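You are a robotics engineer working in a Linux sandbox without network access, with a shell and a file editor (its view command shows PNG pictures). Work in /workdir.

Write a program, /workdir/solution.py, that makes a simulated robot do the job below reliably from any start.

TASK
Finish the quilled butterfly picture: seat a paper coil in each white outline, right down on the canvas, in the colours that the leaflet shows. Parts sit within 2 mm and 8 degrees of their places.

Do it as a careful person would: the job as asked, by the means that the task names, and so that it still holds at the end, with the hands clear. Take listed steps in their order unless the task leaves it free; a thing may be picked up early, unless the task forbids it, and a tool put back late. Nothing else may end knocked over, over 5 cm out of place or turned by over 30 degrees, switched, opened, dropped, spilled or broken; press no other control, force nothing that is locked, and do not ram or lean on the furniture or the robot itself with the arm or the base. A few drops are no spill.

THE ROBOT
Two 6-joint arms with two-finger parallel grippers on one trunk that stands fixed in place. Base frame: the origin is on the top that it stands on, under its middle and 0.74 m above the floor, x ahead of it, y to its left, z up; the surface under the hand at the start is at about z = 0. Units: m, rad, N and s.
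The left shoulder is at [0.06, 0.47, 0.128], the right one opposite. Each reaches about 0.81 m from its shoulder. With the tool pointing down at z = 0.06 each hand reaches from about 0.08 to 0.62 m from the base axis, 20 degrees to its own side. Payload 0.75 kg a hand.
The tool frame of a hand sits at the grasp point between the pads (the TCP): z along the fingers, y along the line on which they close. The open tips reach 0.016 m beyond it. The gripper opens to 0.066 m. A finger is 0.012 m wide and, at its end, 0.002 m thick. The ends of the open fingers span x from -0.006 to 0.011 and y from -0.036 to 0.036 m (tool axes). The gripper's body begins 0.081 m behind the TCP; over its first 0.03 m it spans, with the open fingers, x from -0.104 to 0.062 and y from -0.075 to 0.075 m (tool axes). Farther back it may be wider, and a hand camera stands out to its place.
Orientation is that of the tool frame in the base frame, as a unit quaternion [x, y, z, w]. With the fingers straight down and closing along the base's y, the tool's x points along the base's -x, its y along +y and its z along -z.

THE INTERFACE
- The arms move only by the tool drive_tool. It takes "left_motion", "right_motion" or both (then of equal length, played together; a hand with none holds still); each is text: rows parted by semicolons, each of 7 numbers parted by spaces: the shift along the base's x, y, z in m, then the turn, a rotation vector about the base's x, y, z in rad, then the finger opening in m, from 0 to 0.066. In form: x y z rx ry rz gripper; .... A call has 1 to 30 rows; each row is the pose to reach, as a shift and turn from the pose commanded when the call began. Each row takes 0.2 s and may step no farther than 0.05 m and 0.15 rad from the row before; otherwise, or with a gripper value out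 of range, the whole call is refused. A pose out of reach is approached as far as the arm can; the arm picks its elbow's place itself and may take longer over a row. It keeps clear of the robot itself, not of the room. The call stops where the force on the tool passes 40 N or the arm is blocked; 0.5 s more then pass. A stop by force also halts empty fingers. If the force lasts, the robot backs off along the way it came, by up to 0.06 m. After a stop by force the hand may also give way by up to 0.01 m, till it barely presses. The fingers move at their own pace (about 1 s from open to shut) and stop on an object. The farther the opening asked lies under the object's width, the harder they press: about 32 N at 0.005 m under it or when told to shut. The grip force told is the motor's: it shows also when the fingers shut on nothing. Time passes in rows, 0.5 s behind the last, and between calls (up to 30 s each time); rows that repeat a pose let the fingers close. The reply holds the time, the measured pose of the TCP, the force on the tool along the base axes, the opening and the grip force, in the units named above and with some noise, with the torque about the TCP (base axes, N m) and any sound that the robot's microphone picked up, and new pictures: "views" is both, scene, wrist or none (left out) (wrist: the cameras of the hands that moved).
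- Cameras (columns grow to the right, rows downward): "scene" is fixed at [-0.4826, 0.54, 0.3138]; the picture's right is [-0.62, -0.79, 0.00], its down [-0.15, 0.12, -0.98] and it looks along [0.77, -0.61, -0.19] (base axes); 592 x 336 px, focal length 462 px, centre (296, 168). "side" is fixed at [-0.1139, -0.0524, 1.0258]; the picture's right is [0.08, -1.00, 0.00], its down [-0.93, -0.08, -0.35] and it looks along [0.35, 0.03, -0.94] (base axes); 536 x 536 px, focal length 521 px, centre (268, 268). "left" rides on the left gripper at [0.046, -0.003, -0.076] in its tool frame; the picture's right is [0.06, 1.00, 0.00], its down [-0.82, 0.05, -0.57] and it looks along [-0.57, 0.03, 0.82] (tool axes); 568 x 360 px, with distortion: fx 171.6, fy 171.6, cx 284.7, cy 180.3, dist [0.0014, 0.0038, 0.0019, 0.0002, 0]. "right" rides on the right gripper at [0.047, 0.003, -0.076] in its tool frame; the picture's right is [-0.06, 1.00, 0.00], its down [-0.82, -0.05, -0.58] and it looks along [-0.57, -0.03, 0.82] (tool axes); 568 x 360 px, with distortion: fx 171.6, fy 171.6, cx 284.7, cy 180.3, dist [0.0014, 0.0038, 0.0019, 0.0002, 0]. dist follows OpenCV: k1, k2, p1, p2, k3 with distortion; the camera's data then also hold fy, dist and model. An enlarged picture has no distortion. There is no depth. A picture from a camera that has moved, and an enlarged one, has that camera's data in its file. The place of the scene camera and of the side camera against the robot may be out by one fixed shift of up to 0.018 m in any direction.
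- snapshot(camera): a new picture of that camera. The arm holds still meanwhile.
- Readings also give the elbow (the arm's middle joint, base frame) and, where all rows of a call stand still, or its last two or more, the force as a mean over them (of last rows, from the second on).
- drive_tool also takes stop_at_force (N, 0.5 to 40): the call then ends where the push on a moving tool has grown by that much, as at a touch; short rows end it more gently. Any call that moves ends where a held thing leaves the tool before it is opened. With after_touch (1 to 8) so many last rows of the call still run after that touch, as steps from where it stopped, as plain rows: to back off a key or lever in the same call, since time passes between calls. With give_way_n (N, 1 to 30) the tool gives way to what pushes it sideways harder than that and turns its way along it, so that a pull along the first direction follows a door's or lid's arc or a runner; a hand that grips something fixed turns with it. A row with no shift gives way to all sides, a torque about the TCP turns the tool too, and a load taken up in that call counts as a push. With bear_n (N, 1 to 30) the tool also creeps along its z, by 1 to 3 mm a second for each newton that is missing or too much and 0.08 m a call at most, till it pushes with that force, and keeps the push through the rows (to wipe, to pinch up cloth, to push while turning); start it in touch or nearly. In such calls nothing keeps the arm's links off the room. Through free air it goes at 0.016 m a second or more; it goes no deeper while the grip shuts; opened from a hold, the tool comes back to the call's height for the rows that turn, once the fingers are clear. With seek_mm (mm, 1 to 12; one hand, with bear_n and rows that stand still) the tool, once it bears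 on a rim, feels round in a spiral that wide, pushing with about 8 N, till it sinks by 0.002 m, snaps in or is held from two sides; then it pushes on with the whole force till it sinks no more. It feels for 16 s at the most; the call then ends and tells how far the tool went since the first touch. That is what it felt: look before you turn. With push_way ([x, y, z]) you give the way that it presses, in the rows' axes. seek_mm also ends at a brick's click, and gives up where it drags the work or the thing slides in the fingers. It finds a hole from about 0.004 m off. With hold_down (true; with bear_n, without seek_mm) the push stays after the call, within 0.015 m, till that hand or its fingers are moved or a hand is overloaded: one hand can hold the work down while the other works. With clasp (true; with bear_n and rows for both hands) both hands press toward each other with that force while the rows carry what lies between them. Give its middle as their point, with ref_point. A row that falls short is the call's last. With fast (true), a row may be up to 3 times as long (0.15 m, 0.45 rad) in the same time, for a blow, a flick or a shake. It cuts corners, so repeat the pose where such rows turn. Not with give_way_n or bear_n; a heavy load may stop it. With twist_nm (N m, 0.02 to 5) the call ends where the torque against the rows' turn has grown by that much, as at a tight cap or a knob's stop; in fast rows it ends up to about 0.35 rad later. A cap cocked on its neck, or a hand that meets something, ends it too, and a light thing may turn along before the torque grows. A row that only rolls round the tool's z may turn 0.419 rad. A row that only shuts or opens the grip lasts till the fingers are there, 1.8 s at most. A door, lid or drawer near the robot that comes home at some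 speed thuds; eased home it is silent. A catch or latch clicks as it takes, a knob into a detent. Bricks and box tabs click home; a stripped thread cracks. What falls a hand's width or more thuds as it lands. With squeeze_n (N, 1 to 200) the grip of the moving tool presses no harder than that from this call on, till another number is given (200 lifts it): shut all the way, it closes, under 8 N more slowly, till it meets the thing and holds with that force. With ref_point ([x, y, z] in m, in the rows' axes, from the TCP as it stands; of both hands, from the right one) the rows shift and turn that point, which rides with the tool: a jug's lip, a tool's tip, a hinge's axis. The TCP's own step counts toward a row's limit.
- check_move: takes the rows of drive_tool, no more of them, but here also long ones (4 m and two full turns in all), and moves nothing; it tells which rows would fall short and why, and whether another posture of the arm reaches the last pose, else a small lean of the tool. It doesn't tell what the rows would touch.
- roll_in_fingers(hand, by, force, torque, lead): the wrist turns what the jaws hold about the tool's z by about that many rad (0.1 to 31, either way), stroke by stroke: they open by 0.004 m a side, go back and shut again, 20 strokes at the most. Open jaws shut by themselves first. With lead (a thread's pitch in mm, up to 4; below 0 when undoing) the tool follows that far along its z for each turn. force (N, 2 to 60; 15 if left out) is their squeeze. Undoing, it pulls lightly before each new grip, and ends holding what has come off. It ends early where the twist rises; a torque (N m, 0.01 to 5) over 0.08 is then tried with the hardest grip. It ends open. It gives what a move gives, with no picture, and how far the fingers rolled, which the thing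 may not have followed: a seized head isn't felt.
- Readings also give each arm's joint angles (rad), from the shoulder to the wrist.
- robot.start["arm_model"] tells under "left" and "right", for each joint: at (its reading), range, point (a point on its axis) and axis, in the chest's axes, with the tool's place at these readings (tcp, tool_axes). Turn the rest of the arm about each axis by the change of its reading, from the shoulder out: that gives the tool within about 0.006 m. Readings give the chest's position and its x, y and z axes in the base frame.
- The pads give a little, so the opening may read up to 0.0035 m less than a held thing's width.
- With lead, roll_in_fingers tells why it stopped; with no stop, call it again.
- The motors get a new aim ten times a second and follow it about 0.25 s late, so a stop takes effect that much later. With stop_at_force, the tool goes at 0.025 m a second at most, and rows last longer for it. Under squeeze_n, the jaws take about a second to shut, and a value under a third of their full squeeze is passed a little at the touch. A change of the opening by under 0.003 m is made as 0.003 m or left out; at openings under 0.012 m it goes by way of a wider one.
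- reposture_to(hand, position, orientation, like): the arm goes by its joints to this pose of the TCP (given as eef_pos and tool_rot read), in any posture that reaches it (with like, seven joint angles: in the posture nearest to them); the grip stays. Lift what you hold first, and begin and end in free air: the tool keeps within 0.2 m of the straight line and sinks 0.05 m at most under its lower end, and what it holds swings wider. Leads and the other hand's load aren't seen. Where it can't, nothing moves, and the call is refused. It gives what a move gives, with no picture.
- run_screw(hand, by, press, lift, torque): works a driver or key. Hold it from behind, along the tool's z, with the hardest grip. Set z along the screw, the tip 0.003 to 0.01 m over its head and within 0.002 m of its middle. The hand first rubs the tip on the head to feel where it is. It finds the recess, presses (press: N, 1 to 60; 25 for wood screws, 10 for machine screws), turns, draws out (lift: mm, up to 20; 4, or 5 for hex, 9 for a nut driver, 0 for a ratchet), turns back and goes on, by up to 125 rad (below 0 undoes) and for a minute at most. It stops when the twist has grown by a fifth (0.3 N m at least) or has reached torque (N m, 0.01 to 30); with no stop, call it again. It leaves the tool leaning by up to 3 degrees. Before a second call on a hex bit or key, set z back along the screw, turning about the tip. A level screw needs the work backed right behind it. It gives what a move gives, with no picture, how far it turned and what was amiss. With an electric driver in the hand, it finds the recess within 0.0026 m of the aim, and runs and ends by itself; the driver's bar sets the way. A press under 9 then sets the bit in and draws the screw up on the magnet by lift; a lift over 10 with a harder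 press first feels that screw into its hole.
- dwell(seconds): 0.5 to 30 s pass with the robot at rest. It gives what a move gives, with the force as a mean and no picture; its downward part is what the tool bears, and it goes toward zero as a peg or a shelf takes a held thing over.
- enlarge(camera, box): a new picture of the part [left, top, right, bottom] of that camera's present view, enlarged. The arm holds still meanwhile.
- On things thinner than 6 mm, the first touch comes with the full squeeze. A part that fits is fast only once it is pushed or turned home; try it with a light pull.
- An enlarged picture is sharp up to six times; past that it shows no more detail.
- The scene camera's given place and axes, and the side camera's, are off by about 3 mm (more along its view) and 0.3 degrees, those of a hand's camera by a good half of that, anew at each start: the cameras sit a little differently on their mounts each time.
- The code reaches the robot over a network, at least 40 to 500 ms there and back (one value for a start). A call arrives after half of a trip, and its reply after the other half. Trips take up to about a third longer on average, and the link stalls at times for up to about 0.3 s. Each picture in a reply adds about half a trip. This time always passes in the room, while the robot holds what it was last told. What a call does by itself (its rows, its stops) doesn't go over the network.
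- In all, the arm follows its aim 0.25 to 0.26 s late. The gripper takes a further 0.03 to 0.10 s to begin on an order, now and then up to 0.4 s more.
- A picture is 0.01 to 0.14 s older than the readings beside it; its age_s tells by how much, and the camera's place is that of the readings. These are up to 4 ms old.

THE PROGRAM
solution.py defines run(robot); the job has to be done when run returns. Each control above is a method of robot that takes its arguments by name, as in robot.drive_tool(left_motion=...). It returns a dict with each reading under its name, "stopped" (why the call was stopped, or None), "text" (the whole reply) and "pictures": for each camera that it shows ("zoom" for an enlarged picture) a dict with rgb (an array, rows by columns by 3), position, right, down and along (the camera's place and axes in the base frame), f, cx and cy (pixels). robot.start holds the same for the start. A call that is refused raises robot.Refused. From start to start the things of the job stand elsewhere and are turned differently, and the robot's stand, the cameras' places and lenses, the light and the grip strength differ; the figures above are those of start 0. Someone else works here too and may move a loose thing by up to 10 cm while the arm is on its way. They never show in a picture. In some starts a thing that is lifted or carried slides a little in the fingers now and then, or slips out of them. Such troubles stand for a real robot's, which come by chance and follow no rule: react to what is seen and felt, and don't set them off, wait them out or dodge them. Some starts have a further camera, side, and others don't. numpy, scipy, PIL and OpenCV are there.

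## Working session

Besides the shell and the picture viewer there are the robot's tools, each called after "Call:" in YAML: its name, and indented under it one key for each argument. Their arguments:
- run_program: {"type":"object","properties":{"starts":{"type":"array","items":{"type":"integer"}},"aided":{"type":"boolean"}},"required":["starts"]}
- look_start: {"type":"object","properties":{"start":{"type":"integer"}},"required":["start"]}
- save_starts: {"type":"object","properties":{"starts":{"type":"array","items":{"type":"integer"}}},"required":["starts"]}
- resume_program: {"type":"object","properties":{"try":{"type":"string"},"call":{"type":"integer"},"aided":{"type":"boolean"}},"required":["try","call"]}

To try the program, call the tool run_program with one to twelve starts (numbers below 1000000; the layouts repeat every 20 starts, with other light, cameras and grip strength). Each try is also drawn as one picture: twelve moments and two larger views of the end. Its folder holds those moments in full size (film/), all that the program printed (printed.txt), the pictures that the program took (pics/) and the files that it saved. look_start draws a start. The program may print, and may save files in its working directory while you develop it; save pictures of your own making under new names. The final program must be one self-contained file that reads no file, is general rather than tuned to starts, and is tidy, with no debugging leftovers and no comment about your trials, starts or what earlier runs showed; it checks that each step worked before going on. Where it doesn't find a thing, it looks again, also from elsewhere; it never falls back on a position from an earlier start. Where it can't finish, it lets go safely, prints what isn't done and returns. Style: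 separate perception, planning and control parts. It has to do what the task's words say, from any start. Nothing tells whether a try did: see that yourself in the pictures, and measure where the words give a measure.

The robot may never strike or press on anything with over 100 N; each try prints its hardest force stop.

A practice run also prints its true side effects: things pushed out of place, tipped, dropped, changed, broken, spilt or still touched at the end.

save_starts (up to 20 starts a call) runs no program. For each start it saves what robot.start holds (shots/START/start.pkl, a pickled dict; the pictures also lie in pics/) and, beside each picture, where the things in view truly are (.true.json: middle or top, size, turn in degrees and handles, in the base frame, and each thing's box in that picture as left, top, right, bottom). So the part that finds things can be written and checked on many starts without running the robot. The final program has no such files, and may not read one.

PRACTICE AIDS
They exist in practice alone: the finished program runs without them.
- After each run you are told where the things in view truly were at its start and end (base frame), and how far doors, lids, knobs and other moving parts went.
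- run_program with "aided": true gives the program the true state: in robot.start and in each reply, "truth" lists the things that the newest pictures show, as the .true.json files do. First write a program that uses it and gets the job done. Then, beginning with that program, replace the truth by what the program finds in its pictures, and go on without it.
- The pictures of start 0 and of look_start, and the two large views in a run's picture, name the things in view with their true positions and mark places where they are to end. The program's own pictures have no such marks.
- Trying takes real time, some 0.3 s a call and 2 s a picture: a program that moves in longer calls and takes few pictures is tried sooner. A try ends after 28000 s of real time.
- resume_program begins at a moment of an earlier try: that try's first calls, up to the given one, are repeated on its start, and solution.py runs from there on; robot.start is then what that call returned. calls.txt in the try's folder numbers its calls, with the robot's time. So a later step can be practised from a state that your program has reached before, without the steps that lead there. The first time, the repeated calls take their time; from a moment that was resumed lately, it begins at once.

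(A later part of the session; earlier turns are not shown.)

```bash
cd /workdir && cat src/c1_leaflet.py src/c2_scene.py src/d_plan.py
```

```text
# ======================================================================================================
# Perception: the leaflet
# ======================================================================================================

def blue_print(view, canvas):
    """The border of the largest blue area other than the canvas, or None."""
    half = CANVAS_SIZE / 2
    slab = carry(canvas, box_corners((-half[0], half[0]), (-half[1], half[1]), (0.0, CANVAS_TOP)))
    shares = chroma(view.rgb)
    blue = (shares[..., 2] > shares[..., 0] + 0.06) & (shares[..., 1] > shares[..., 0]) & ~view.shadow([slab], 0.01)
    blue = cv2.morphologyEx((blue & ~view.fingers).astype(np.uint8), cv2.MORPH_OPEN, np.ones((3, 3), np.uint8))
    borders = cv2.findContours(blue, cv2.RETR_EXTERNAL, cv2.CHAIN_APPROX_NONE)[0]
    border = max(borders, key=cv2.contourArea, default=None)
    return cv2.convexHull(border)[:, 0] if border is not None and cv2.contourArea(border) > 600 else None


def print_corners(view, border):
    """The four corners of the print, from its lower left one on and counter-clockwise, or None."""
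    corners = cv2.approxPolyDP(border, 0.025 * cv2.arcLength(border, True), True)[:, 0].astype(np.float32)
    if len(corners) != 4 or cv2.contourArea(corners) < 0.94 * cv2.contourArea(border):
        return None
    if cv2.contourArea(corners, oriented=True) > 0:
        corners = corners[::-1]
    heights = unit(at_height((corners - view.centre) / view.focal, 1.0)) @ view.camera[2, :3]
    return np.roll(corners, -np.argmin(heights + np.roll(heights, -1)), 0)


def fit_leaflet(view, corners):
    """Where the leaflet stands on the table."""
    def misses(place):
        drawn = at_height(PRINT_SCALE * CANVAS_CORNERS, 0.0)
        return (view.project(carry(planar(*place) @ PRINT_POSE, drawn)) - corners).ravel()

    guess = view.cast(corners.mean(0), PRINT_POSE[2, 3])
    return planar(*least_squares(misses, (*guess[:2], -np.pi / 2), x_scale=(0.01, 0.01, 0.1)).x)


def read_leaflet(view, border):
    """The leaflet's pose and the colour that it shows for each outline, or None if the print is not seen whole."""
    corners = print_corners(view, border)
    cut = cv2.dilate(np.pad(view.fingers[1:-1, 1:-1], 1, constant_values=True).astype(np.uint8), None)
    if corners is None or cut[border[:, 1], border[:, 0]].any():
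        return None
    homography = cv2.getPerspectiveTransform(np.float32(CANVAS_CORNERS), corners)
    shares, colours = chroma(view.rgb), []
    for kind, pose in PATTERN:
        inside = carry(pose, at_height(0.3 * kind.body.points, 0.0))[None, :, :2]
        pixels = cv2.perspectiveTransform(inside, homography).astype(np.float32)
        shade = np.median(cv2.remap(shares, pixels[..., 0], pixels[..., 1], cv2.INTER_LINEAR)[0], 0)
        distances = {name: colour_distance(shade, shades) for name, shades in {**PAPERS, **GROUNDS}.items()}
        colours.append(min(distances, key=distances.get))
        if colours[-1] not in PAPERS or distances[colours[-1]] > 0.06:
            return None
    return fit_leaflet(view, corners), colours


# ======================================================================================================
# What is known of the table
# ======================================================================================================

@dataclass(eq=False)
class Outline:
    kind: Kind
    pose: np.ndarray
    colour: str = None
    coil: Coil = None

    def takes(self, coil):
        return (coil.kind, coil.colour) == (self.kind, self.colour)


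@dataclass
class Scene:
    calibration: Calibration
    outlines: list = field(default_factory=lambda: [Outline(kind, pose) for kind, pose in PATTERN])
    coils: list = field(default_factory=list)
    leaflet: np.ndarray = None

    def place_of(self, outline):
        return self.calibration.canvas @ outline.pose

    def wanted(self):
        return {(outline.kind, outline.colour) for outline in self.outlines}

    def seated(self):
        return [outline.coil for outline in self.outlines if outline.coil]

    def loose(self):
        return [coil for coil in self.coils if coil not in self.seated()]

    def open_outlines(self):
        return [outline for outline in self.outlines if not outline.coil]

    def lacking(self):
        """The open outlines for which no coil is known."""
        spare, lacking = self.loose(), []
        for outline in self.open_outlines():
            coil = next((coil for coil in spare if outline.takes(coil)), None)
            spare.remove(coil) if coil else lacking.append(outline)
        return lacking

    def screens(self):
        return [] if self.leaflet is None else [carry(self.leaflet, LEAFLET_CORNERS)]

    def update(self, view):
        """Takes in the coils that the view shows, and forgets loose ones that are no longer where they were."""
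        confirmed = []
        for seen in find_coils(view, self.wanted(), self.ground, self.screens()):
            alike = [coil for coil in self.coils if (coil.kind, coil.colour) == (seen.kind, seen.colour)]
            known = min(alike, key=lambda coil: norm(coil.middle - seen.middle), default=None)
            if known is None or norm(known.middle - seen.middle) > 0.022:
                self.coils.append(seen)
            elif known in self.loose() and seen.doubt < 1.5 * known.doubt:
                known.pose, known.doubt = seen.pose, seen.doubt
            confirmed += [seen, known] if known and norm(known.middle - seen.middle) <= 0.022 else [seen]
        for coil in self.loose():
            if (coil not in confirmed and view.pixel_size(coil.middle) < 1.2 * MM and view.shows(coil.corners()).all()
                    and not shows_paper(view, coil)):
                self.coils.remove(coil)
        return confirmed

    def ground(self, point):
        """The height of the table, the frame or the canvas under the point."""
        canvas = self.calibration.canvas
        beyond = (np.abs(carry(inverse(canvas), point)[:2]) - CANVAS_SIZE / 2).max()
        return canvas[2, 3] + (CANVAS_TOP if beyond < 0 else FRAME_TOP if beyond < FRAME_WIDTH else 0.0)

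    def fixtures(self):
        """The canvas and the leaflet as solids."""
        if not any(self.calibration.sightings.values()):
            return []
        half, outer = CANVAS_SIZE / 2, CANVAS_SIZE / 2 + FRAME_WIDTH
        boxes = [box_corners((-half[0], half[0]), (-half[1], half[1]), (0.0, CANVAS_TOP)),
                 box_corners((-outer[0], outer[0]), (-outer[1], outer[1]), (0.0, FRAME_TOP))]
        solids = [solid(carry(self.calibration.canvas, box)) for box in boxes]
        return solids + ([] if self.leaflet is None else [solid(carry(self.leaflet, LEAFLET_CORNERS))])

    def free_spots(self, coil):
        """Places on the table or on the bare canvas with room for the coil and the fingers, from the middle out."""
        spots = table_grid((0.1, -0.3), (0.45, 0.3), 0.01, 0.0).reshape(-1, 3)
        local = carry(inverse(self.calibration.canvas), spots)[:, :2]
        beyond = (np.abs(local) - CANVAS_SIZE / 2).max(1)
        walls = norm(local[:, None] - np.vstack([WALLS.points[::4], TRIMMINGS])).min(1)
        radius = norm(coil.kind.body.points).max() + 4 * MM
        spots[:, 2] = np.where(beyond < 0, CANVAS_TOP, 0.0) + self.calibration.canvas[2, 3] * (beyond < 0)
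        free = np.where(beyond < 0, (walls > radius) & (beyond < -0.02), beyond > FRAME_WIDTH + radius)
        for faces in self.fixtures()[2:]:
            free &= distance_to(faces, spots) > radius + 0.01
        for other in self.coils:
            if other is not coil:
                free &= other.distance(spots + (0, 0, 0.005)) > radius + 0.006
        chosen = []
        for spot in spots[free][np.argsort(norm(spots[free, :2] - (0.27, 0.0)))]:
            if len(chosen) < 24 and all(norm(spot - other) > 0.045 for other in chosen):
                chosen.append(spot)
        return np.array(chosen)


# ======================================================================================================
# Planning: what is in the way, and which postures are good
# ======================================================================================================

def solid(corners):
    """The faces of the convex hull of the corners, as rows of outward normal and offset."""
    return np.unique(ConvexHull(corners).equations.round(6), axis=0)


def post(foot, top, radius):
    ring = radius * at_height(heading(np.arange(10) * np.pi / 5), 0.0)
    return solid(np.vstack([ring + foot, ring + top]))


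def distance_to(faces, points):
    return (points @ faces[:, :3].T + faces[:, 3]).max(-1)


def along_edges(corners, count):
    """Points on the closed line through the corners."""
    corners = np.array(corners, float)
    return np.linspace(corners, np.roll(corners, -1, 0), count, endpoint=False).reshape(-1, 3)


TRUNK = [post((0, 0, -0.01), (0, 0, 0.085), 0.05), post((0, 0, 0.07), (-0.1, 0, 0.5), 0.028)]
HAND_BODY = np.vstack([
    along_edges([(-0.03, -0.075, -0.081), (0.03, -0.075, -0.081), (0.03, 0.075, -0.081), (-0.03, 0.075, -0.081)], 5),
    along_edges([(-0.104, -0.025, -0.085), (-0.06, -0.025, -0.081), (-0.06, 0.025, -0.081), (-0.104, 0.025, -0.085)], 2),
    box_corners((0.04,), (-0.016, 0.0, 0.016), (-0.066,)), box_corners((0.062,), (-0.016, 0.0, 0.016), (-0.075, -0.11)),
    box_corners((-0.03, 0.03), (-0.075, 0.075), (-0.111,)), box_corners((-0.104,), (-0.025, 0.025), (-0.14,)),
    box_corners((-0.04, 0.04), (-0.04, 0.04), (-0.16, -0.23))])
FINGER = np.vstack([np.linspace((x0, y0, TIP_LENGTH), (x1, y1, -0.058), 7)
                    for x0, x1 in ((-0.005, -0.024), (0.007, 0.026)) for y0, y1 in ((0.0, 0.0), (0.002, 0.034))])
SWING_LIMITS = np.radians([-64.0, 76.2])
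FOREARM_RADIUS = 0.04
TRAVEL_HEIGHT = 0.048
NO_WAY = 1e3


class Space:
    """Judges true postures of the arms against what stands on the table."""

    def __init__(self, scene, calibration):
        self.scene, self.calibration = scene, calibration

    def clearance(self, hand, q, opening, spare=None):
        """The least distance of the fingers, and of the rest of the hand and the forearm, from anything."""
        chain = self.calibration.chains[hand]
        tool, joints, _ = chain.frames(q)
        half = np.broadcast_to(opening, q.shape[:-1])[..., None, None] / 2 * (0, 1, 0)
        fingers = carry(tool, np.concatenate([FINGER + half, (FINGER + half) * (1, -1, 1)], -2))
        forearm = np.moveaxis(np.linspace(joints[..., 4, :], joints[..., 2, :], 6)[:4], 0, -2)
        points = np.concatenate([fingers, carry(tool, HAND_BODY), forearm], -2)
        x, y = chain.shoulder[:2]
        mount = [post((x, y, -0.01), (x, y, 0.012), 0.115), post((x, y, 0.0), (x, y, 0.2), 0.068)]
        distance = points[..., 2].copy()
        for faces in TRUNK + mount + self.scene.fixtures():
            distance = np.minimum(distance, distance_to(faces, points))
        for coil in self.scene.coils:
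            if coil is not spare:
                near = norm(points - coil.pose[:3, 3]) < 0.06
                distance[near] = np.minimum(distance[near], coil.distance(points[near]))
        distance[..., -4:] -= FOREARM_RADIUS
        return distance[..., :2 * len(FINGER)].min(-1), distance[..., 2 * len(FINGER):].min(-1)

    def strain(self, hand, q):
        """A cost that grows toward the joints' limits and toward the stretched elbow and wrist."""
        chain = self.calibration.chains[hand]
        read = q - self.calibration.offsets(hand)
        room = np.minimum(read - chain.limits[:, 0], chain.limits[:, 1] - read)
        room[..., 0] = 8 * np.minimum(read[..., 0] - SWING_LIMITS[0], SWING_LIMITS[1] - read[..., 0]) + 0.08
        room[..., 2] = np.minimum(room[..., 2], read[..., 2] - 0.5)
        room[..., 4] = np.minimum(room[..., 4], read[..., 4] - 0.2)
        return np.where(room.min(-1) > 0.08, (np.clip(1 - room / 0.35, 0, 1) ** 2).sum(-1), NO_WAY)

    def rate(self, hand, poses, opening, spare=None, margin=0.0):
        """The posture for each tool pose, and its cost."""
        q, reached = self.calibration.chains[hand].solve(poses)
        cost = np.where(reached, self.strain(hand, q), NO_WAY)
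        fit = cost < NO_WAY
        fingers, body = self.clearance(hand, q[fit], np.broadcast_to(opening, fit.shape)[fit], spare)
        cost[fit] += np.where((fingers > 1 * MM + margin) & (body > 3 * MM + margin),
                              4 * np.clip(1 - (body - margin) / 0.02, 0, 1) ** 2, NO_WAY)
        return q, cost

    def sweep(self, hand, first, last, count=10):
        """Postures from first to last, with the tool's height and its distance from the shoulder running evenly."""
        chain = self.calibration.chains[hand]
        q = np.linspace(first, last, count)
        tools = chain.tool(q)
        arms = tools[:, :2, 3] - chain.shoulder[:2]
        tools[:, :2, 3] = chain.shoulder[:2] + unit(arms) * np.linspace(norm(arms[0]), norm(arms[-1]), count)[:, None]
        tools[:, 2, 3] = np.linspace(tools[0, 2, 3], tools[-1, 2, 3], count)
        even, reached = chain.solve(tools, q)
        good = reached.all() and (self.strain(hand, even[1:-1]) < NO_WAY).all()
        return even if good else q

    def route(self, hand, first, last, opening, spare=None):
        """Postures that lead clear of everything from first to last, as well as can be."""
        chain = self.calibration.chains[hand]
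        side = np.sign(chain.shoulder[1])
        hub = chain.solve(hand_pose(np.array([0.25, 0.22 * side, 0.13]), 0.0))[0]
        hub[5] = (first[5] + last[5]) / 2

        def lifted(q, height):
            above, reached = chain.solve(raised(chain.tool(q), height), q)
            return above if reached else q

        ends = np.minimum(*self.clearance(hand, np.array([first, last]), opening, spare))
        wanted, best = min(0.015, ends.min() - 2 * MM), (-np.inf, None)
        for height, via in ((0.0, []), (0.03, []), (0.08, []), (0.0, [hub]), (0.06, [hub])):
            stops = [first] + ([lifted(first, height)] + via + [lifted(last, height)] if height else via) + [last]
            way = np.vstack([self.sweep(hand, a, b, int(np.abs(a - b).max() / 0.12) + 3)[1:]
                             for a, b in zip(stops, stops[1:])])
            clear = np.minimum(*self.clearance(hand, way, opening, spare)).min()
            if clear >= wanted:
                return way
            best = max(best, (clear, way), key=lambda option: option[0])
        return best[1] if best[0] > 0 else None

    def viewpoints(self, hand, point, distance, yaw=None, lean=0.0, opening=FULL_OPENING, near=None):
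        """Postures, best first, from which the hand camera sees the point clear of the fingers."""
        yaws, leans = (grid.ravel() for grid in np.meshgrid(np.arange(-12, 12) * np.pi / 12, np.arange(-3, 9) * 0.15))
        sight = self.calibration.mount(hand)[:3, 3] + distance * np.array([-np.sin(0.11), 0.0, np.cos(0.11)])
        poses = np.array([hand_pose(point, *turn) for turn in zip(yaws, leans)]) @ rigid(-sight)
        q, cost = self.rate(hand, poses, opening, margin=0.02)
        cost += 6 * (leans - lean) ** 2
        if yaw is not None:
            cost += 2 * wrap(yaws - yaw) ** 2
        if near is not None:
            cost += 0.1 * np.abs(q - near).max(-1)
        return [q[i] for i in np.argsort(cost)[:5] if cost[i] < NO_WAY]


# ======================================================================================================
# Planning: grasps, and which coil goes where
# ======================================================================================================

@dataclass(eq=False)
class Grasp:
    """A way to hold a coil: the tool's pose in the coil's frame, and the opening that clears the coil."""
    grip: np.ndarray
    opening: float
    cost: float


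def make_grasp(kind, yaw, lean, tip_height, cost, lengthwise=False):
    """The pads meet the coil where it is widest, or at its two ends; the fingers end tip_height over its foot."""
    middle = np.array([kind.centre if lengthwise else 0.0, 0.0, 0.0])
    grip = hand_pose(middle, yaw, lean) @ rigid((-0.001 - 0.005 * np.sin(lean), 0.0, 3.5 * MM - TIP_LENGTH))
    grip = raised(grip, tip_height - carry(grip, FINGER)[:, 2].min())
    span = 2 * np.abs(carry(inverse(grip), kind.body.corners())[:, 1]).max()
    return Grasp(grip, min(span + 0.013, FULL_OPENING), cost + 5 * lean ** 2)


def seating_grasps(kind):
    """Grasps that leave the lower half of the coil free to enter its outline."""
    leans = (-0.5, -0.4, -0.3, -0.15, 0.0, 0.15, 0.3, 0.4, 0.5)
    across = (0.0, np.pi) if kind.symmetry else np.arange(8) * np.pi / 4
    grasps = [make_grasp(kind, yaw, lean, 8 * MM, 0.0) for yaw in across for lean in leans]
    if kind.symmetry:
        grasps += [make_grasp(kind, yaw, lean, 8 * MM, 5.0, True) for yaw in (-np.pi / 2, np.pi / 2) for lean in leans]
    return grasps


def fetching_grasps(kind):
    """Grasps that only have to bring a coil to a better place. Askew ones turn the coil as they close."""
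    leans = np.r_[-0.6:0.61:0.15, 0.68:1.01:0.04]
    if not kind.symmetry:
        return [make_grasp(kind, yaw, lean, 5.5 * MM, 0.0) for yaw in np.arange(12) * np.pi / 6 for lean in leans]
    askew = np.arange(-4, 5) * (0.1 if kind is LEAF else 0.19)
    return ([make_grasp(kind, side + turn, lean, 5.5 * MM, 8 * turn ** 2 * (3 if kind is LEAF else 1))
             for side in (0.0, np.pi) for turn in askew for lean in leans]
            + [make_grasp(kind, side + turn, lean, 5.5 * MM, 3.0 + 20 * turn ** 2, True)
               for side in (-np.pi / 2, np.pi / 2) for turn in (-0.15, 0.0, 0.15) for lean in leans])


SEATING_GRASPS = {kind: seating_grasps(kind) for kind in KINDS}
FETCHING_GRASPS = {kind: fetching_grasps(kind) for kind in KINDS}


def equivalents(kind):
    """The turns that leave a coil of this kind looking the same."""
    count = kind.symmetry or 8
    return np.array([planar(0, 0, 2 * np.pi * k / count) for k in range(count)])


@dataclass
class Move:
    """One hand takes a coil and sets it down at the goal, which is an outline or a place on the way to it."""
    cost: float
    coil: object
    hand: str
    grasp: Grasp
    goal: np.ndarray
    outline: object = None


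class Planner:
    RELAY_COST = 2.0

    def __init__(self, scene, space):
        self.scene, self.space = scene, space

    def costs(self, hand, grasps, poses, coil, release=False):
        """The cost of each grasp (rows) on the coil at each pose (columns), with room to rise from it."""
        tools = poses[None] @ np.array([grasp.grip for grasp in grasps])[:, None]
        openings = np.array([grasp.opening - release * 0.005 for grasp in grasps])[:, None]
        q, cost = self.space.rate(hand, tools, openings, coil)
        fit = cost < NO_WAY
        if fit.any():
            tools[..., 2, 3] += np.maximum(TRAVEL_HEIGHT - poses[:, 2, 3], 0.02)
            above, reached = self.space.calibration.chains[hand].solve(tools[fit], q[fit])
            cost[fit] += np.where(reached, 0.5 * self.space.strain(hand, above), NO_WAY)
        return np.where(cost < NO_WAY / 2, cost, NO_WAY)

    def seatings(self, coil, outline):
        """For each hand, the cost of each seating grasp at the outline and the pose in which it seats the coil."""
        goals = self.scene.place_of(outline) @ equivalents(coil.kind)
        grasps = SEATING_GRASPS[coil.kind]
        table = {}
        for hand in HANDS:
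            cost = self.costs(hand, grasps, goals, coil, release=True)
            table[hand] = (cost.min(1) + [grasp.cost for grasp in grasps], goals[cost.argmin(1)])
        return table

    def direct_moves(self, coil, outline):
        grasps = SEATING_GRASPS[coil.kind]
        moves = []
        for hand, (seat, goals) in self.seatings(coil, outline).items():
            cost = seat + self.costs(hand, grasps, coil.pose[None], coil)[:, 0]
            moves += [Move(cost[i], coil, hand, grasps[i], goals[i], outline) for i in np.flatnonzero(cost < NO_WAY)]
        return sorted(moves, key=lambda move: move.cost)

    def relay_moves(self, coil, outline):
        """Moves to a free place from which the coil can be seated, or failing that, to one nearer the middle."""
        spots = self.scene.free_spots(coil)
        if not len(spots):
            return []
        poses = np.array([planar(x, y, yaw, z) for x, y, z in spots for yaw in np.arange(12) * np.pi / 6])
        onward = 30 + 50 * norm(poses[:, :2, 3] - (0.27, 0.0))
        for hand, (seat, _) in self.seatings(coil, outline).items():
            best = [i for i in np.argsort(seat)[:4] if seat[i] < NO_WAY]
            if best:
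                again = self.costs(hand, [SEATING_GRASPS[coil.kind][i] for i in best], poses, coil)
                onward = np.minimum(onward, (again + seat[best, None]).min(0))
        grasps = FETCHING_GRASPS[coil.kind]
        moves = []
        for hand in HANDS:
            take = self.costs(hand, grasps, coil.pose[None], coil)[:, 0] + [grasp.cost for grasp in grasps]
            best = [i for i in np.argsort(take)[:6] if take[i] < NO_WAY]
            if best:
                cost = self.costs(hand, [grasps[i] for i in best], poses, coil, release=True) + take[best, None]
                cost += onward + self.RELAY_COST + 10 * poses[:, 2, 3] + norm(poses[:, :2, 3] - coil.pose[:2, 3])
                moves += [Move(row.min(), coil, hand, grasps[i], poses[row.argmin()])
                          for i, row in zip(best, cost) if row.min() < NO_WAY]
        return moves

    def next_moves(self, coils, outlines):
        """Pairs coils with outlines and gives, best first, the moves for the pair that is easiest now."""
        direct = {(i, j): self.direct_moves(coil, outline)
                  for i, coil in enumerate(coils) for j, outline in enumerate(outlines) if outline.takes(coil)}
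        costs = np.full((len(coils), len(outlines)), NO_WAY)
        for (i, j), moves in direct.items():
            costs[i, j] = min(moves[0].cost if moves else NO_WAY, self.RELAY_COST + 1) + 10 * coils[i].failures
        pairs = [pair for pair in zip(*linear_sum_assignment(costs)) if pair in direct]
        for i, j in sorted(pairs, key=lambda pair: costs[pair]):
            moves = direct[i, j]
            if not moves or moves[0].cost > self.RELAY_COST:
                moves = moves + self.relay_moves(coils[i], outlines[j])
            yield from sorted(moves, key=lambda move: move.cost)[:8]
```

```bash
cd /workdir && cat src/e_arm.py src/f_job.py src/g_work.py src/dev.py src/x12.py; cat off.py
```

```text
# ======================================================================================================
# Control: one arm
# ======================================================================================================

def pose_read(reply, hand):
    return rigid(reply[hand + '_eef_pos'], Rotation.from_quat(reply[hand + '_tool_rot']).as_rotvec())


class Arm:
    """Moves one arm by joint angles as its motors read them. The aim is what the motors are told."""
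    SAG = np.array([0.0, 3.3, 2.2, 0.0, 0.0, 0.0]) * 1e-3
    PLAY = np.array([2.0, 8.0, 4.0, 2.5, 4.0, 3.0]) * 1e-3
    PLAY_PER_LOAD = np.array([0.0, 1.5, 1.2, 0.0, 0.0, 0.0]) * 1e-3

    def __init__(self, robot, hand, calibration):
        self.robot, self.hand, self.calibration = robot, hand, calibration
        self.chain = calibration.chains[hand]
        self.opening = FULL_OPENING
        self.read(robot.start)
        self.aim, self.way, self.adrift = self.q, np.zeros(6), True
        self.lens = robot.start['pictures'][hand]

    def read(self, reply):
        angles = np.array(reply[self.hand + '_joint angles'])[self.chain.used]
        self.q = self.chain.solve(pose_read(reply, self.hand), angles)[0]
        self.gap = reply[self.hand + '_finger_gap']
        self.reply = reply
        return reply

    @property
    def offsets(self):
        return self.calibration.offsets(self.hand)

    @property
    def tool(self):
        return self.chain.tool(self.q + self.offsets)

    def angles_for(self, pose, near=None):
        return self.chain.solve(pose, (self.q if near is None else near) + self.offsets)[0] - self.offsets

    def lag(self, q, way):
        """How far the aim has to lie beyond q for joints that move that way."""
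        load = self.chain.gravity(q)
        return -self.SAG * load + way * (self.PLAY + self.PLAY_PER_LOAD * np.abs(load))

    def reposture(self, aim):
        """Goes to an aim by the joints; unlike rows, this does not build on the aim before."""
        pose = self.chain.tool(aim)
        like = np.zeros(self.chain.count)
        like[self.chain.used] = aim
        self.read(self.robot.reposture_to(hand=self.hand, position=pose[:3, 3].tolist(), like=like.tolist(),
                                          orientation=Rotation.from_matrix(pose[:3, :3]).as_quat().tolist()))
        self.aim, self.adrift = aim, False

    def play(self, aims, opening=None, **options):
        """Runs through the aims, one row each."""
        self.opening = self.opening if opening is None else opening
        aims = np.array(aims)
        while len(aims):
            rows = offset(self.chain.tool(self.aim), self.chain.tool(aims[:30]))
            rows = rows[:max(1, np.argmax(np.r_[norm(rows[:, 3:]) > 2.0, True]))]
            text = ';'.join(' '.join('%.5f' % value for value in (*row, self.opening)) for row in rows)
            self.read(self.robot.drive_tool(**{self.hand + '_motion': text}, views='none', **options))
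            self.aim, aims = aims[len(rows) - 1], aims[len(rows):]
            if self.reply['stopped'] or 'out of reach' in self.reply['text']:
                print('CUT', self.reply['stopped'], [l for l in self.reply['text'].split('\n') if 'out of reach' in l])
                self.aim, self.adrift = self.q, True
                return False
        return True

    def rows_to(self, aims, step=0.04):
        """The way through the aims, cut into rows that are short enough."""
        rows, last = [], self.aim
        for aim in aims:
            way = offset(self.chain.tool(np.linspace(last, aim, 9)[:-1]), self.chain.tool(np.linspace(last, aim, 9)[1:]))
            count = int(8 * max(norm(way[:, :3]).max() / step, norm(way[:, 3:]).max() / 0.12)) + 1
            rows += list(np.linspace(last, aim, count + 1)[1:])
            last = aim
        return rows

    def follow(self, postures, step=0.04, opening=None, **options):
        """Runs through the postures, with sag and play allowed for."""
        postures = np.array(postures)
        ways = np.clip(np.diff(np.vstack([self.q, postures]), axis=0) / 0.004, -1, 1)
        self.way = ways[-1]
        return self.play(self.rows_to(postures + self.lag(postures, ways), step), opening, **options)

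    def go(self, goal, **options):
        """Takes the tool along a short straight line."""
        tool, postures = self.tool, [self.q]
        for part in (1 / 3, 2 / 3, 1.0):
            postures.append(self.angles_for(nudged(tool, part * offset(tool, goal), tool[:3, 3]), postures[-1]))
        return self.follow(postures[1:], **options)

    def nudge(self, goal):
        """Like go, but keeps the lag that the joints have now, except for those that turn round."""
        q = self.angles_for(goal)
        way = np.where(np.abs(q - self.q) > 0.001, np.sign(q - self.q), self.way)
        aim = self.aim + q - self.q + self.lag(q, way) - self.lag(self.q, self.way)
        self.way = way
        return self.play(self.rows_to([aim], 0.01))

    def shift(self, step, **options):
        """Shifts the aim without turning it, which the joints follow most truly."""
        aim = self.chain.solve(rigid(step) @ self.chain.tool(self.aim), self.aim)[0]
        self.way = np.where(np.abs(aim - self.aim) > 0.004, np.sign(aim - self.aim), self.way)
        parts = np.linspace(0, 1, int(norm(step) / 0.005) + 2)[1:]
        return self.play([self.chain.solve(rigid(part * step) @ self.chain.tool(self.aim), aim)[0] for part in parts], **options)

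    def look(self, point, width):
        """A view of the point that is about that wide there."""
        local = carry(inverse(self.tool @ self.calibration.mount(self.hand)), point)
        scale, whole = self.lens['f'] / max(local[2], 0.02), np.flip(self.lens['rgb'].shape[:2])
        size = whole * np.clip(scale * width / whole[0], 1 / 6, 1.0)
        corner = np.clip((self.lens['cx'], self.lens['cy']) + scale * local[:2] - size / 2, 0, whole - size)
        box = np.round(np.r_[corner, corner + size]).astype(int).tolist()
        picture = self.robot.enlarge(camera=self.hand, box=box)['pictures']['zoom']
        return self.calibration.view(self.hand, picture, self.q, self.gap)


# ======================================================================================================
# Control: both arms, and looking round
# ======================================================================================================

SIDES = {'left': 1, 'right': -1}
# Distance, turn toward the arm's own side and lean of the views on which an arm is calibrated.
CALIBRATION_VIEWS = ((0.3, 0.0, 0.0), (0.2, -0.9, 0.0), (0.17, -2.0, 0.0), (0.17, -1.4, 0.45), (0.17, -0.3, 0.4),
                     (0.16, 0.8, 0.0))


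class Unfinished(Exception):
    """The job cannot go on."""


class Bench:
    """Moves the arms about the table, one at a time, and finds out what stands where."""

    def __init__(self, robot):
        start = robot.start
        self.calibration = Calibration(
            {hand: Chain(start, hand) for hand in HANDS},
            {hand: inverse(pose_read(start, hand)) @ camera_pose(start['pictures'][hand]) for hand in HANDS})
        self.scene = Scene(self.calibration)
        self.space = Space(self.scene, self.calibration)
        self.arms = {hand: Arm(robot, hand, self.calibration) for hand in HANDS}
        self.active = None

    def rest(self, arm):
        return arm.chain.solve(hand_pose(np.array([0.28, 0.42 * SIDES[arm.hand], 0.21]), 0.0))[0]

    def clear_the_middle(self):
        for arm in self.arms.values():
            arm.reposture(self.rest(arm))

    def park(self):
        if self.active:
            self.travel(self.active, self.rest(self.active), FULL_OPENING)
        self.active = None

    def use(self, hand):
        if self.active is not self.arms[hand]:
            self.park()
        self.active = self.arms[hand]
        return self.active

    def travel(self, arm, q, opening=None, spare=None):
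        """Takes the arm to the true posture by a clear way, and tells whether it got there."""
        way = self.space.route(arm.hand, arm.q + arm.offsets, q, arm.opening, spare)
        if way is None:
            return False
        if arm.adrift:
            arm.reposture(arm.q + arm.lag(arm.q, 0))
        return arm.follow(way - arm.offsets, opening=opening)

    def look_at(self, hand, point, distance, width, yaw=None, lean=0.0):
        """A view of the point from that distance, or None if the hand cannot get to one."""
        arm, point = self.use(hand), np.array(point, float)
        for q in self.space.viewpoints(hand, point, distance, yaw, lean, near=arm.q)[:2]:
            if self.travel(arm, q, FULL_OPENING):
                return arm.look(point, width)
        return None

    def find_canvas(self):
        """Looks along the middle of the table until most of the pattern is in one view."""
        for hand, x in ((hand, x) for x in (0.26, 0.18, 0.36) for hand in HANDS):
            point = np.array([x, 0.0, CANVAS_TOP])
            for _ in range(2):
                view = self.look_at(hand, point, 0.35, 0.6, 0.0)
                fit = view and sight_canvas(view, None)
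                if not fit:
                    break
                if fit.share > 0.93 and view.shows(carry(fit.pose, at_height(WALLS.points, WALL_TOP))).mean() > 0.7:
                    self.calibration.add(view, fit)
                    return
                point = carry(fit.pose, (0.0, 0.0, CANVAS_TOP))
        raise Unfinished('the canvas was not found')

    def find_leaflet(self):
        """Reads the colours off the leaflet behind the canvas, and gives the view that showed it."""
        for hand, distance in ((hand, distance) for distance in (0.5, 0.56) for hand in HANDS):
            if not self.calibration.sightings[hand]:
                self.sight(hand, *CALIBRATION_VIEWS[0])
            point = self.calibration.canvas[:3, 3] + (0.31, 0.03, 0.12)
            for _ in range(3):
                view = self.look_at(hand, point, distance, 0.9, -0.5 * SIDES[hand], 0.7)
                border = blue_print(view, self.calibration.canvas) if view else None
                if border is None:
                    break
                reading = read_leaflet(view, border)
                if reading:
                    self.scene.leaflet = reading[0]
                    for outline, colour in zip(self.scene.outlines, reading[1]):
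                        outline.colour = colour
                    return view
                point = view.cast((border.min(0) + border.max(0)) / 2, point[2])
        raise Unfinished('the leaflet could not be read')

    def sight(self, hand, distance, turn, lean):
        """Adds a view of the canvas to the calibration, and tells whether it was a good one."""
        point = self.calibration.canvas[:3, 3] + (0.0, 0.02 * SIDES[hand], CANVAS_TOP)
        view = self.look_at(hand, point, distance, 1.55 * distance, turn * SIDES[hand], lean)
        fit = view and sight_canvas(view, self.calibration.canvas)
        if not fit or fit.share < 0.9:
            return False
        self.calibration.add(view, fit)
        return True

    def calibrate(self, hand):
        good = 0
        for stance in 2 * CALIBRATION_VIEWS:
            good += self.sight(hand, *stance)
            if good == len(CALIBRATION_VIEWS):
                break
        if good < 3:
            raise Unfinished('the %s arm could not be calibrated' % hand)

    def survey(self, hand, yaw=0.0):
        """Looks over the hand's half of the table."""
        for x, y in ((0.42, 0.25), (0.28, 0.25), (0.14, 0.25), (0.0, 0.2)):
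            view = self.look_at(hand, (x, y * SIDES[hand], 0.0), 0.32, 0.66, yaw * SIDES[hand])
            if view:
                self.scene.update(view)

    def prepare(self):
        self.clear_the_middle()
        self.find_canvas()
        view = self.find_leaflet()
        for hand in sorted(HANDS, key=lambda hand: hand != view.hand):
            self.calibrate(hand)
            view = self.calibration.view(view.hand, view.picture, view.q, view.opening)
            self.scene.leaflet = fit_leaflet(view, print_corners(view, blue_print(view, self.calibration.canvas)))
            self.survey(hand)

    def search(self, near=None):
        """Looks again, first round the point and then everywhere, until a coil is known for each open outline."""
        stops = []
        if near is not None:
            stops += [(near[:2] + (shift, 0.0), 0.0) for shift in (0.0, -0.1, 0.1)]
        for turn in (-0.6, 0.5):
            stops += [(np.array([x, y * side]), turn) for side in (1, -1) for y in (0.12, 0.38)
                      for x in (0.0, 0.13, 0.26, 0.39, 0.52)]
        for place, turn in stops:
            if not self.scene.lacking():
                break
            hand = 'left' if place[1] > 0 else 'right'
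            view = self.look_at(hand, np.r_[place, 0.0], 0.28, 0.5, turn * SIDES[hand])
            if view:
                self.scene.update(view)


# ======================================================================================================
# Control: taking a coil and seating it
# ======================================================================================================

SQUEEZE = 20.0
WALL_HEIGHT = WALL_TOP - CANVAS_TOP


class Job(Bench):
    def neighbours(self, coil):
        """The other coils of the same colour, against which the coil's edge cannot be seen."""
        return [other.corners() for other in self.scene.coils if other is not coil and other.colour == coil.colour]

    def measure(self, view, coil, spread, search):
        fit = fit_coil(view, coil, spread, search, self.neighbours(coil))
        note('coil', kind=coil.kind.name, colour=coil.colour, before=coil.pose, pose=fit and fit.pose, tool=view.tool, spread=spread, search=search, bodies=self.neighbours(coil))
        if fit:
            coil.pose = fit.pose
        return fit is not None

    def canvas_in(self, view, canvas, spread):
        """The pose of the canvas as this view shows it; the given one if the view doesn't."""
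        tops = [carry(coil.pose, at_height(np.tile(coil.kind.body.points, (2, 1)), np.repeat(
            (max(WALL_TOP + 3 * MM - coil.pose[2, 3], 0.0), COIL_HEIGHT), len(coil.kind.body.points)))) for coil in self.scene.coils]
        fit = fit_canvas(view, canvas, spread, 2 * MM, tops)
        note('canvas', before=canvas, pose=fit and fit.pose, bodies=tops)
        if fit: print('   canvas', fit.visible, round(fit.share, 2), offset(canvas @ inverse(fit.pose) @ rigid(fit.pivot), rigid(fit.pivot)) * U)
        else: print('   NO CANVAS')
        return fit.pose if fit else canvas

    def approach(self, arm, move):
        """Brings the open hand over the coil, and tells whether the coil is still there."""
        coil, grasp = move.coil, move.grasp
        q = arm.chain.solve(coil.pose @ grasp.grip)[0]
        if not self.travel(arm, arm.chain.solve(raised(coil.pose @ grasp.grip, 0.04), q)[0], grasp.opening):
            return False
        view = arm.look(coil.middle, 0.16)
        before = coil.pose
        found = self.measure(view, coil, spreads(6 * MM, 1 * MM, 0.005, 0.15), 6 * MM)
        print('   approach', found, offset(before, coil.pose) * U)
        return found

    def take(self, arm, move):
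        coil, grasp = move.coil, move.grasp
        goal = coil.pose @ grasp.grip
        arm.go(raised(goal, 0.016))
        print('   stage', offset(arm.tool, raised(goal, 0.016)) * U)
        if norm(offset(arm.tool, goal)[:2]) > 3 * MM:
            arm.nudge(raised(goal, 0.012))
        for _ in range(3):
            arm.nudge(goal)
            error = offset(arm.tool, goal)
            print('   down', error * U)
            if abs(error[2]) < 1 * MM and norm(error[:2]) < 1.5 * MM:
                break
        arm.play([arm.aim] * 2, 0.0, squeeze_n=SQUEEZE)
        print('   grip', arm.gap, arm.reply[arm.hand + '_grip_force'])
        view = arm.look(coil.middle, 0.1)
        before = coil.pose
        found = self.measure(view, coil, spreads(3 * MM, 0.7 * MM, 0.02, 0.1), 3 * MM)
        print('   shut', found, offset(before, coil.pose) * U)
        return inverse(view.tool) @ coil.pose

    def check_load(self, arm, coil, held, search):
        coil.pose = before = arm.tool @ held
        view = arm.look(coil.middle, 0.12)
        found = self.measure(view, coil, spreads(2 * MM, 0.7 * MM, 0.02, 0.05), search)
        print('   load', found, offset(before, coil.pose) * U, arm.gap)
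        return view, inverse(view.tool) @ coil.pose


# ---- development wrapper ----
import pickle as _pickle, traceback as _tb
np.set_printoptions(precision=2, suppress=True, linewidth=200)
U=np.array([1e3,1e3,1e3,57.3,57.3,57.3])
def show(T): return np.r_[T[:3,3]*1e3,np.degrees(turn_of(T))]
_LOG = []
def note(tag, **kw): _LOG.append(dict(tag=tag, **kw))
def ncall(): return sum('kw' in e for e in _LOG)
class _Logged:
    def __init__(s, robot): s._r = robot; s.start = robot.start; s.Refused = robot.Refused; _LOG.append(dict(tag='start', r=robot.start))
    def __getattr__(s, name):
        f = getattr(s._r, name)
        def call(**kw):
            r = f(**kw); _LOG.append(dict(tag=name, kw=kw, r=r)); return r
        return call
_look=Arm.look
def _look2(s,point,width):
    v=_look(s,point,width);note('look',h=s.hand,point=point,width=width,values=s.calibration.values.copy(),gains=dict(s.calibration.gains),q=v.q,gap=s.gap);return v
Arm.look=_look2
_play=Arm.play
def _play2(s,aims,*a,**k):
    q0,aim0=s.q,s.aim;ok=_play(s,aims,*a,**k);note('play',h=s.hand,q0=q0,aim0=aim0,aims=np.array(aims),q=s.q,aim=s.aim,way=s.way,ok=ok,opts=k);return ok
Arm.play=_play2
_run = run
def run(robot):
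    import sys,contextlib
    f=open('trace.txt','w')
    try:
        with contextlib.redirect_stdout(f): _run(_Logged(robot))
    finally:
        f.close();print(''.join(l for l in open('trace.txt') if l.startswith(('#','Not done'))))
        _pickle.dump(_LOG, open('log.pkl', 'wb'))


def run(robot):
    b=Job(robot);b.prepare();sc=b.scene;b.search();pl=Planner(sc,b.space)
    rng=np.random.default_rng(int(b.calibration.canvas[0,3]*1e6)%1000)
    for step,kind in enumerate((ROUND,PETAL,WING,LEAF)):
        todo=[o for o in sc.open_outlines() if o.kind is kind]
        for _ in range(3):
            m=next(pl.next_moves(sc.loose(),todo));arm=b.use(m.hand);coil=m.coil
            print('=====',ncall(),m.hand,kind.name,coil.colour,m.cost,m.outline and sc.outlines.index(m.outline),show(m.grasp.grip))
            if b.approach(arm,m): break
            sc.coils.remove(coil);b.search(coil.middle)
        held=b.take(arm,m)
        arm.go(raised(arm.tool,TRAVEL_HEIGHT))
        canvas=b.calibration.canvas;local=inverse(canvas)@m.goal
        nose=kind.body.points[:,0].max()
        if kind is ROUND:
            r=m.goal[:2,3]-arm.chain.shoulder[:2];turn=np.arctan2(r[1],r[0])+np.pi/2-yaw_of(m.goal)
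            local=local@planar(0,0,turn);held=held@planar(0,0,turn)
        def at(x,y,z,t): return canvas@local@rigid((nose+x,y,z),(0,t,0))@rigid((-nose,0,0))@inverse(held)
        def err(t):
            d=inverse(canvas@local)@arm.tool@held;print('    %-6s'%t,carry(d,(nose,0,0))*1e3,np.degrees(turn_of(d)),arm.reply[arm.hand+'_force']);return d
        def to(goal): arm.shift(carry(goal@held,(nose,0,0))-carry(arm.tool@held,(nose,0,0)))
        res=[]
        for trial,(mode,off) in enumerate((('tilt',1.5),('plain',0),('tilt',1.5),('plain',0),('tilt',0))):
            tilt=min(np.arctan(4.5*MM/nose),.21) if mode=='tilt' else 0;s=4*MM if mode=='tilt' else 0
            dx,dy=off*MM*heading(rng.uniform(0,6.28))
            print(' --',ncall(),mode,'%.1f %.1f'%(dx*1e3,dy*1e3))
            b.travel(arm,arm.chain.solve(at(-s,0,TRAVEL_HEIGHT-CANVAS_TOP,tilt),None if trial==0 else arm.q+arm.offsets)[0],None,coil)
            if trial==0:
                view,held=b.check_load(arm,coil,held,3*MM);canvas=b.canvas_in(view,canvas,spreads(1.5*MM,1*MM,.004,.004))
            arm.go(at(dx-s,dy,WALL_HEIGHT+.010,tilt))
            view,held=b.check_load(arm,coil,held,2*MM);canvas=b.canvas_in(view,canvas,spreads(1.5*MM,1*MM,.004,.004))
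            err('hover')
            to(at(dx-s,dy,WALL_HEIGHT+.003,tilt));err('low')
            if mode=='tilt':
                to(at(dx-s,dy,2.2*MM,tilt));d=err('dip')
                if carry(d,(nose,0,0))[2]>3.5*MM: to(at(dx-s,dy,2.2*MM,tilt));d=err('dip2')
                arm.nudge(at(dx+4*MM,dy,1.7*MM,tilt));err('slide')
                now=arm.tool@held;flat=levelled(now,(canvas@local)[2,3]-2*MM)
                arm.nudge(flat@inverse(held));err('level')
            else:
                to(at(dx,dy,-2*MM,0));err('down')
            view,held=b.check_load(arm,coil,held,3*MM);canvas=b.canvas_in(view,canvas,spreads(1.5*MM,1*MM,.004,.004));d=err('seen')
            top=carry(d,at_height(kind.body.points,0.))[:,2].max();res.append('%s%.1f:%.1f'%(mode,off,top*1e3))
            if trial<4:
                arm.nudge(raised(arm.tool,.012));arm.go(raised(arm.tool,.025));arm.reposture(arm.q+arm.lag(arm.q,0))
        print('#',kind.name,m.hand,res)
        arm.play([arm.aim]*2,kind.width+.008)
        arm.go(raised(arm.tool,.04))
        view=arm.look(coil.middle,.14);canvas=b.canvas_in(view,canvas,spreads(1.5*MM,1*MM,.004,.004));b.measure(view,coil,spreads(2*MM,3*MM,.1,.1),3*MM);print('   final',offset(canvas@local,coil.pose)*U)
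        if m.outline: m.outline.coil=coil
    b.park()
import pickle,sys,time,json,glob,os
SRC=[f for f in('a_base','b_see','c_coil','c1_leaflet','c2_scene','d_plan','e_arm') if os.path.exists(f'/workdir/src/{f}.py')]
exec(''.join(open('/workdir/src/'+f+'.py').read() for f in SRC))
np.set_printoptions(precision=3,suppress=True,linewidth=200)
U=np.array([1e3,1e3,1e3,57.3,57.3,57.3])
KN={'round coil':ROUND,'petal coil':PETAL,'wing coil':WING,'leaf coil':LEAF}
def load(run):
    L=pickle.load(open(f'/workdir/runs/{run}/log.pkl','rb'));st=L[0]['r']
    cal=Calibration({h:Chain(st,h) for h in HANDS},{h:inverse(pose_read(st,h))@camera_pose(st['pictures'][h]) for h in HANDS})
    pics=[];last={h:st for h in HANDS};n=0
    for e in L[1:]:
        if e['tag']=='cal': cal.values=e['values']
        if 'kw' in e:
            n+=1
            for h in HANDS:
                if h+'_eef_pos' in e['r']: last[h]=e['r']
            if e['tag']=='enlarge':
                h=e['kw']['camera'];r=last[h]
                pics.append(dict(n=n,h=h,pic=e['r']['pictures']['zoom'],q=np.array(r[h+'_joint angles'])[cal.chains[h].used],gap=r[h+'_finger_gap'],what='cal',truth=e['r'].get('truth'),box=e['kw']['box']))
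        if e['tag']=='view': pics[-1]['what']=e['what']
    return L,st,cal,pics
def mk(cal,p): return cal.view(p['h'],p['pic'],p['q'],p['gap'])
def save(name,ims,cols=3,scale=1):
    h=max(i.shape[0] for i in ims);w=max(i.shape[1] for i in ims);rows=-(-len(ims)//cols)
    out=np.zeros((rows*h,cols*w,3),np.uint8)
    for k,i in enumerate(ims):
        i=np.clip(i,0,255).astype(np.uint8)
        if i.ndim==2:i=np.dstack([i]*3)
        out[k//cols*h:k//cols*h+i.shape[0],k%cols*w:k%cols*w+i.shape[1]]=i
    cv2.imwrite(f'/workdir/v/{name}.png',cv2.resize(out,None,fx=scale,fy=scale,interpolation=cv2.INTER_AREA if scale<1 else cv2.INTER_CUBIC)[...,::-1])
def recal(run,verbose=False):
    L,st,cal,pics=load(run)
    f=f'/tmp/cal_{run}.pkl'
    if os.path.exists(f) and not verbose:
        cal.values,cal.gains=pickle.load(open(f,'rb'));return L,st,cal,pics
    c=cal.values[24:28].copy();cal.values=cal.values*0;cal.values[24:28]=c
    for p in pics:
        if p['what']=='cal':
            v=mk(cal,p);fit=sight_canvas(v,cal.canvas)
            if verbose: print(run,p['h'],fit and (fit.visible,round(fit.share,2)))
            if fit and fit.share>.9: cal.add(v,fit)
    pickle.dump((cal.values,cal.gains),open(f,'wb'))
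    return L,st,cal,pics
def true_pose(t):
    k=KN[t['name']];return planar(*t['centre'][:2],np.radians(t['yaw']+180))@rigid((-k.centre,0,0))
def true_leaflet(T):
    l=[t for t in T if t['name']=='leaflet'][0];return planar(*l['centre'][:2],np.radians(l['yaw']))@rigid((0,-.0965,0))
def draw(v,coils,col=(0,255,255)):
    im=np.clip(v.rgb,0,255).astype(np.uint8).copy()
    for c in coils:
        e,_=c.kind.body.silhouette(carry(inverse(c.pose),v.eye))
        for p in v.project(carry(c.pose,e)): cv2.circle(im,(int(round(p[0])),int(round(p[1]))),1 if v.pixel_size(c.middle)<.0005 else 0,col,-1)
    return im
WANT={(ROUND,'yellow'),(PETAL,'pink'),(PETAL,'purple'),(WING,'orange'),(LEAF,'green')}
def looks(run):
    """views as the program saw them, by call number"""
    L=pickle.load(open(f'/workdir/runs/{run}/log.pkl','rb'));st=L[0]['r']
    cal=Calibration({h:Chain(st,h) for h in HANDS},{h:inverse(pose_read(st,h))@camera_pose(st['pictures'][h]) for h in HANDS})
    out={};n=0
    for e in L[1:]:
        if 'kw' in e:
            n+=1
            if e['tag']=='enlarge': pic=e['r']['pictures']['zoom']
        if e['tag']=='look':
            cal.values,cal.gains=e['values'],e['gains'];v=cal.view(e['h'],pic,e['q'],e['gap']);v.canvas=cal.canvas;v.width=e['width'];v.point=e['point'];out[n]=v
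    cal.sightings={'left':[1]}
    return L,cal,out
```

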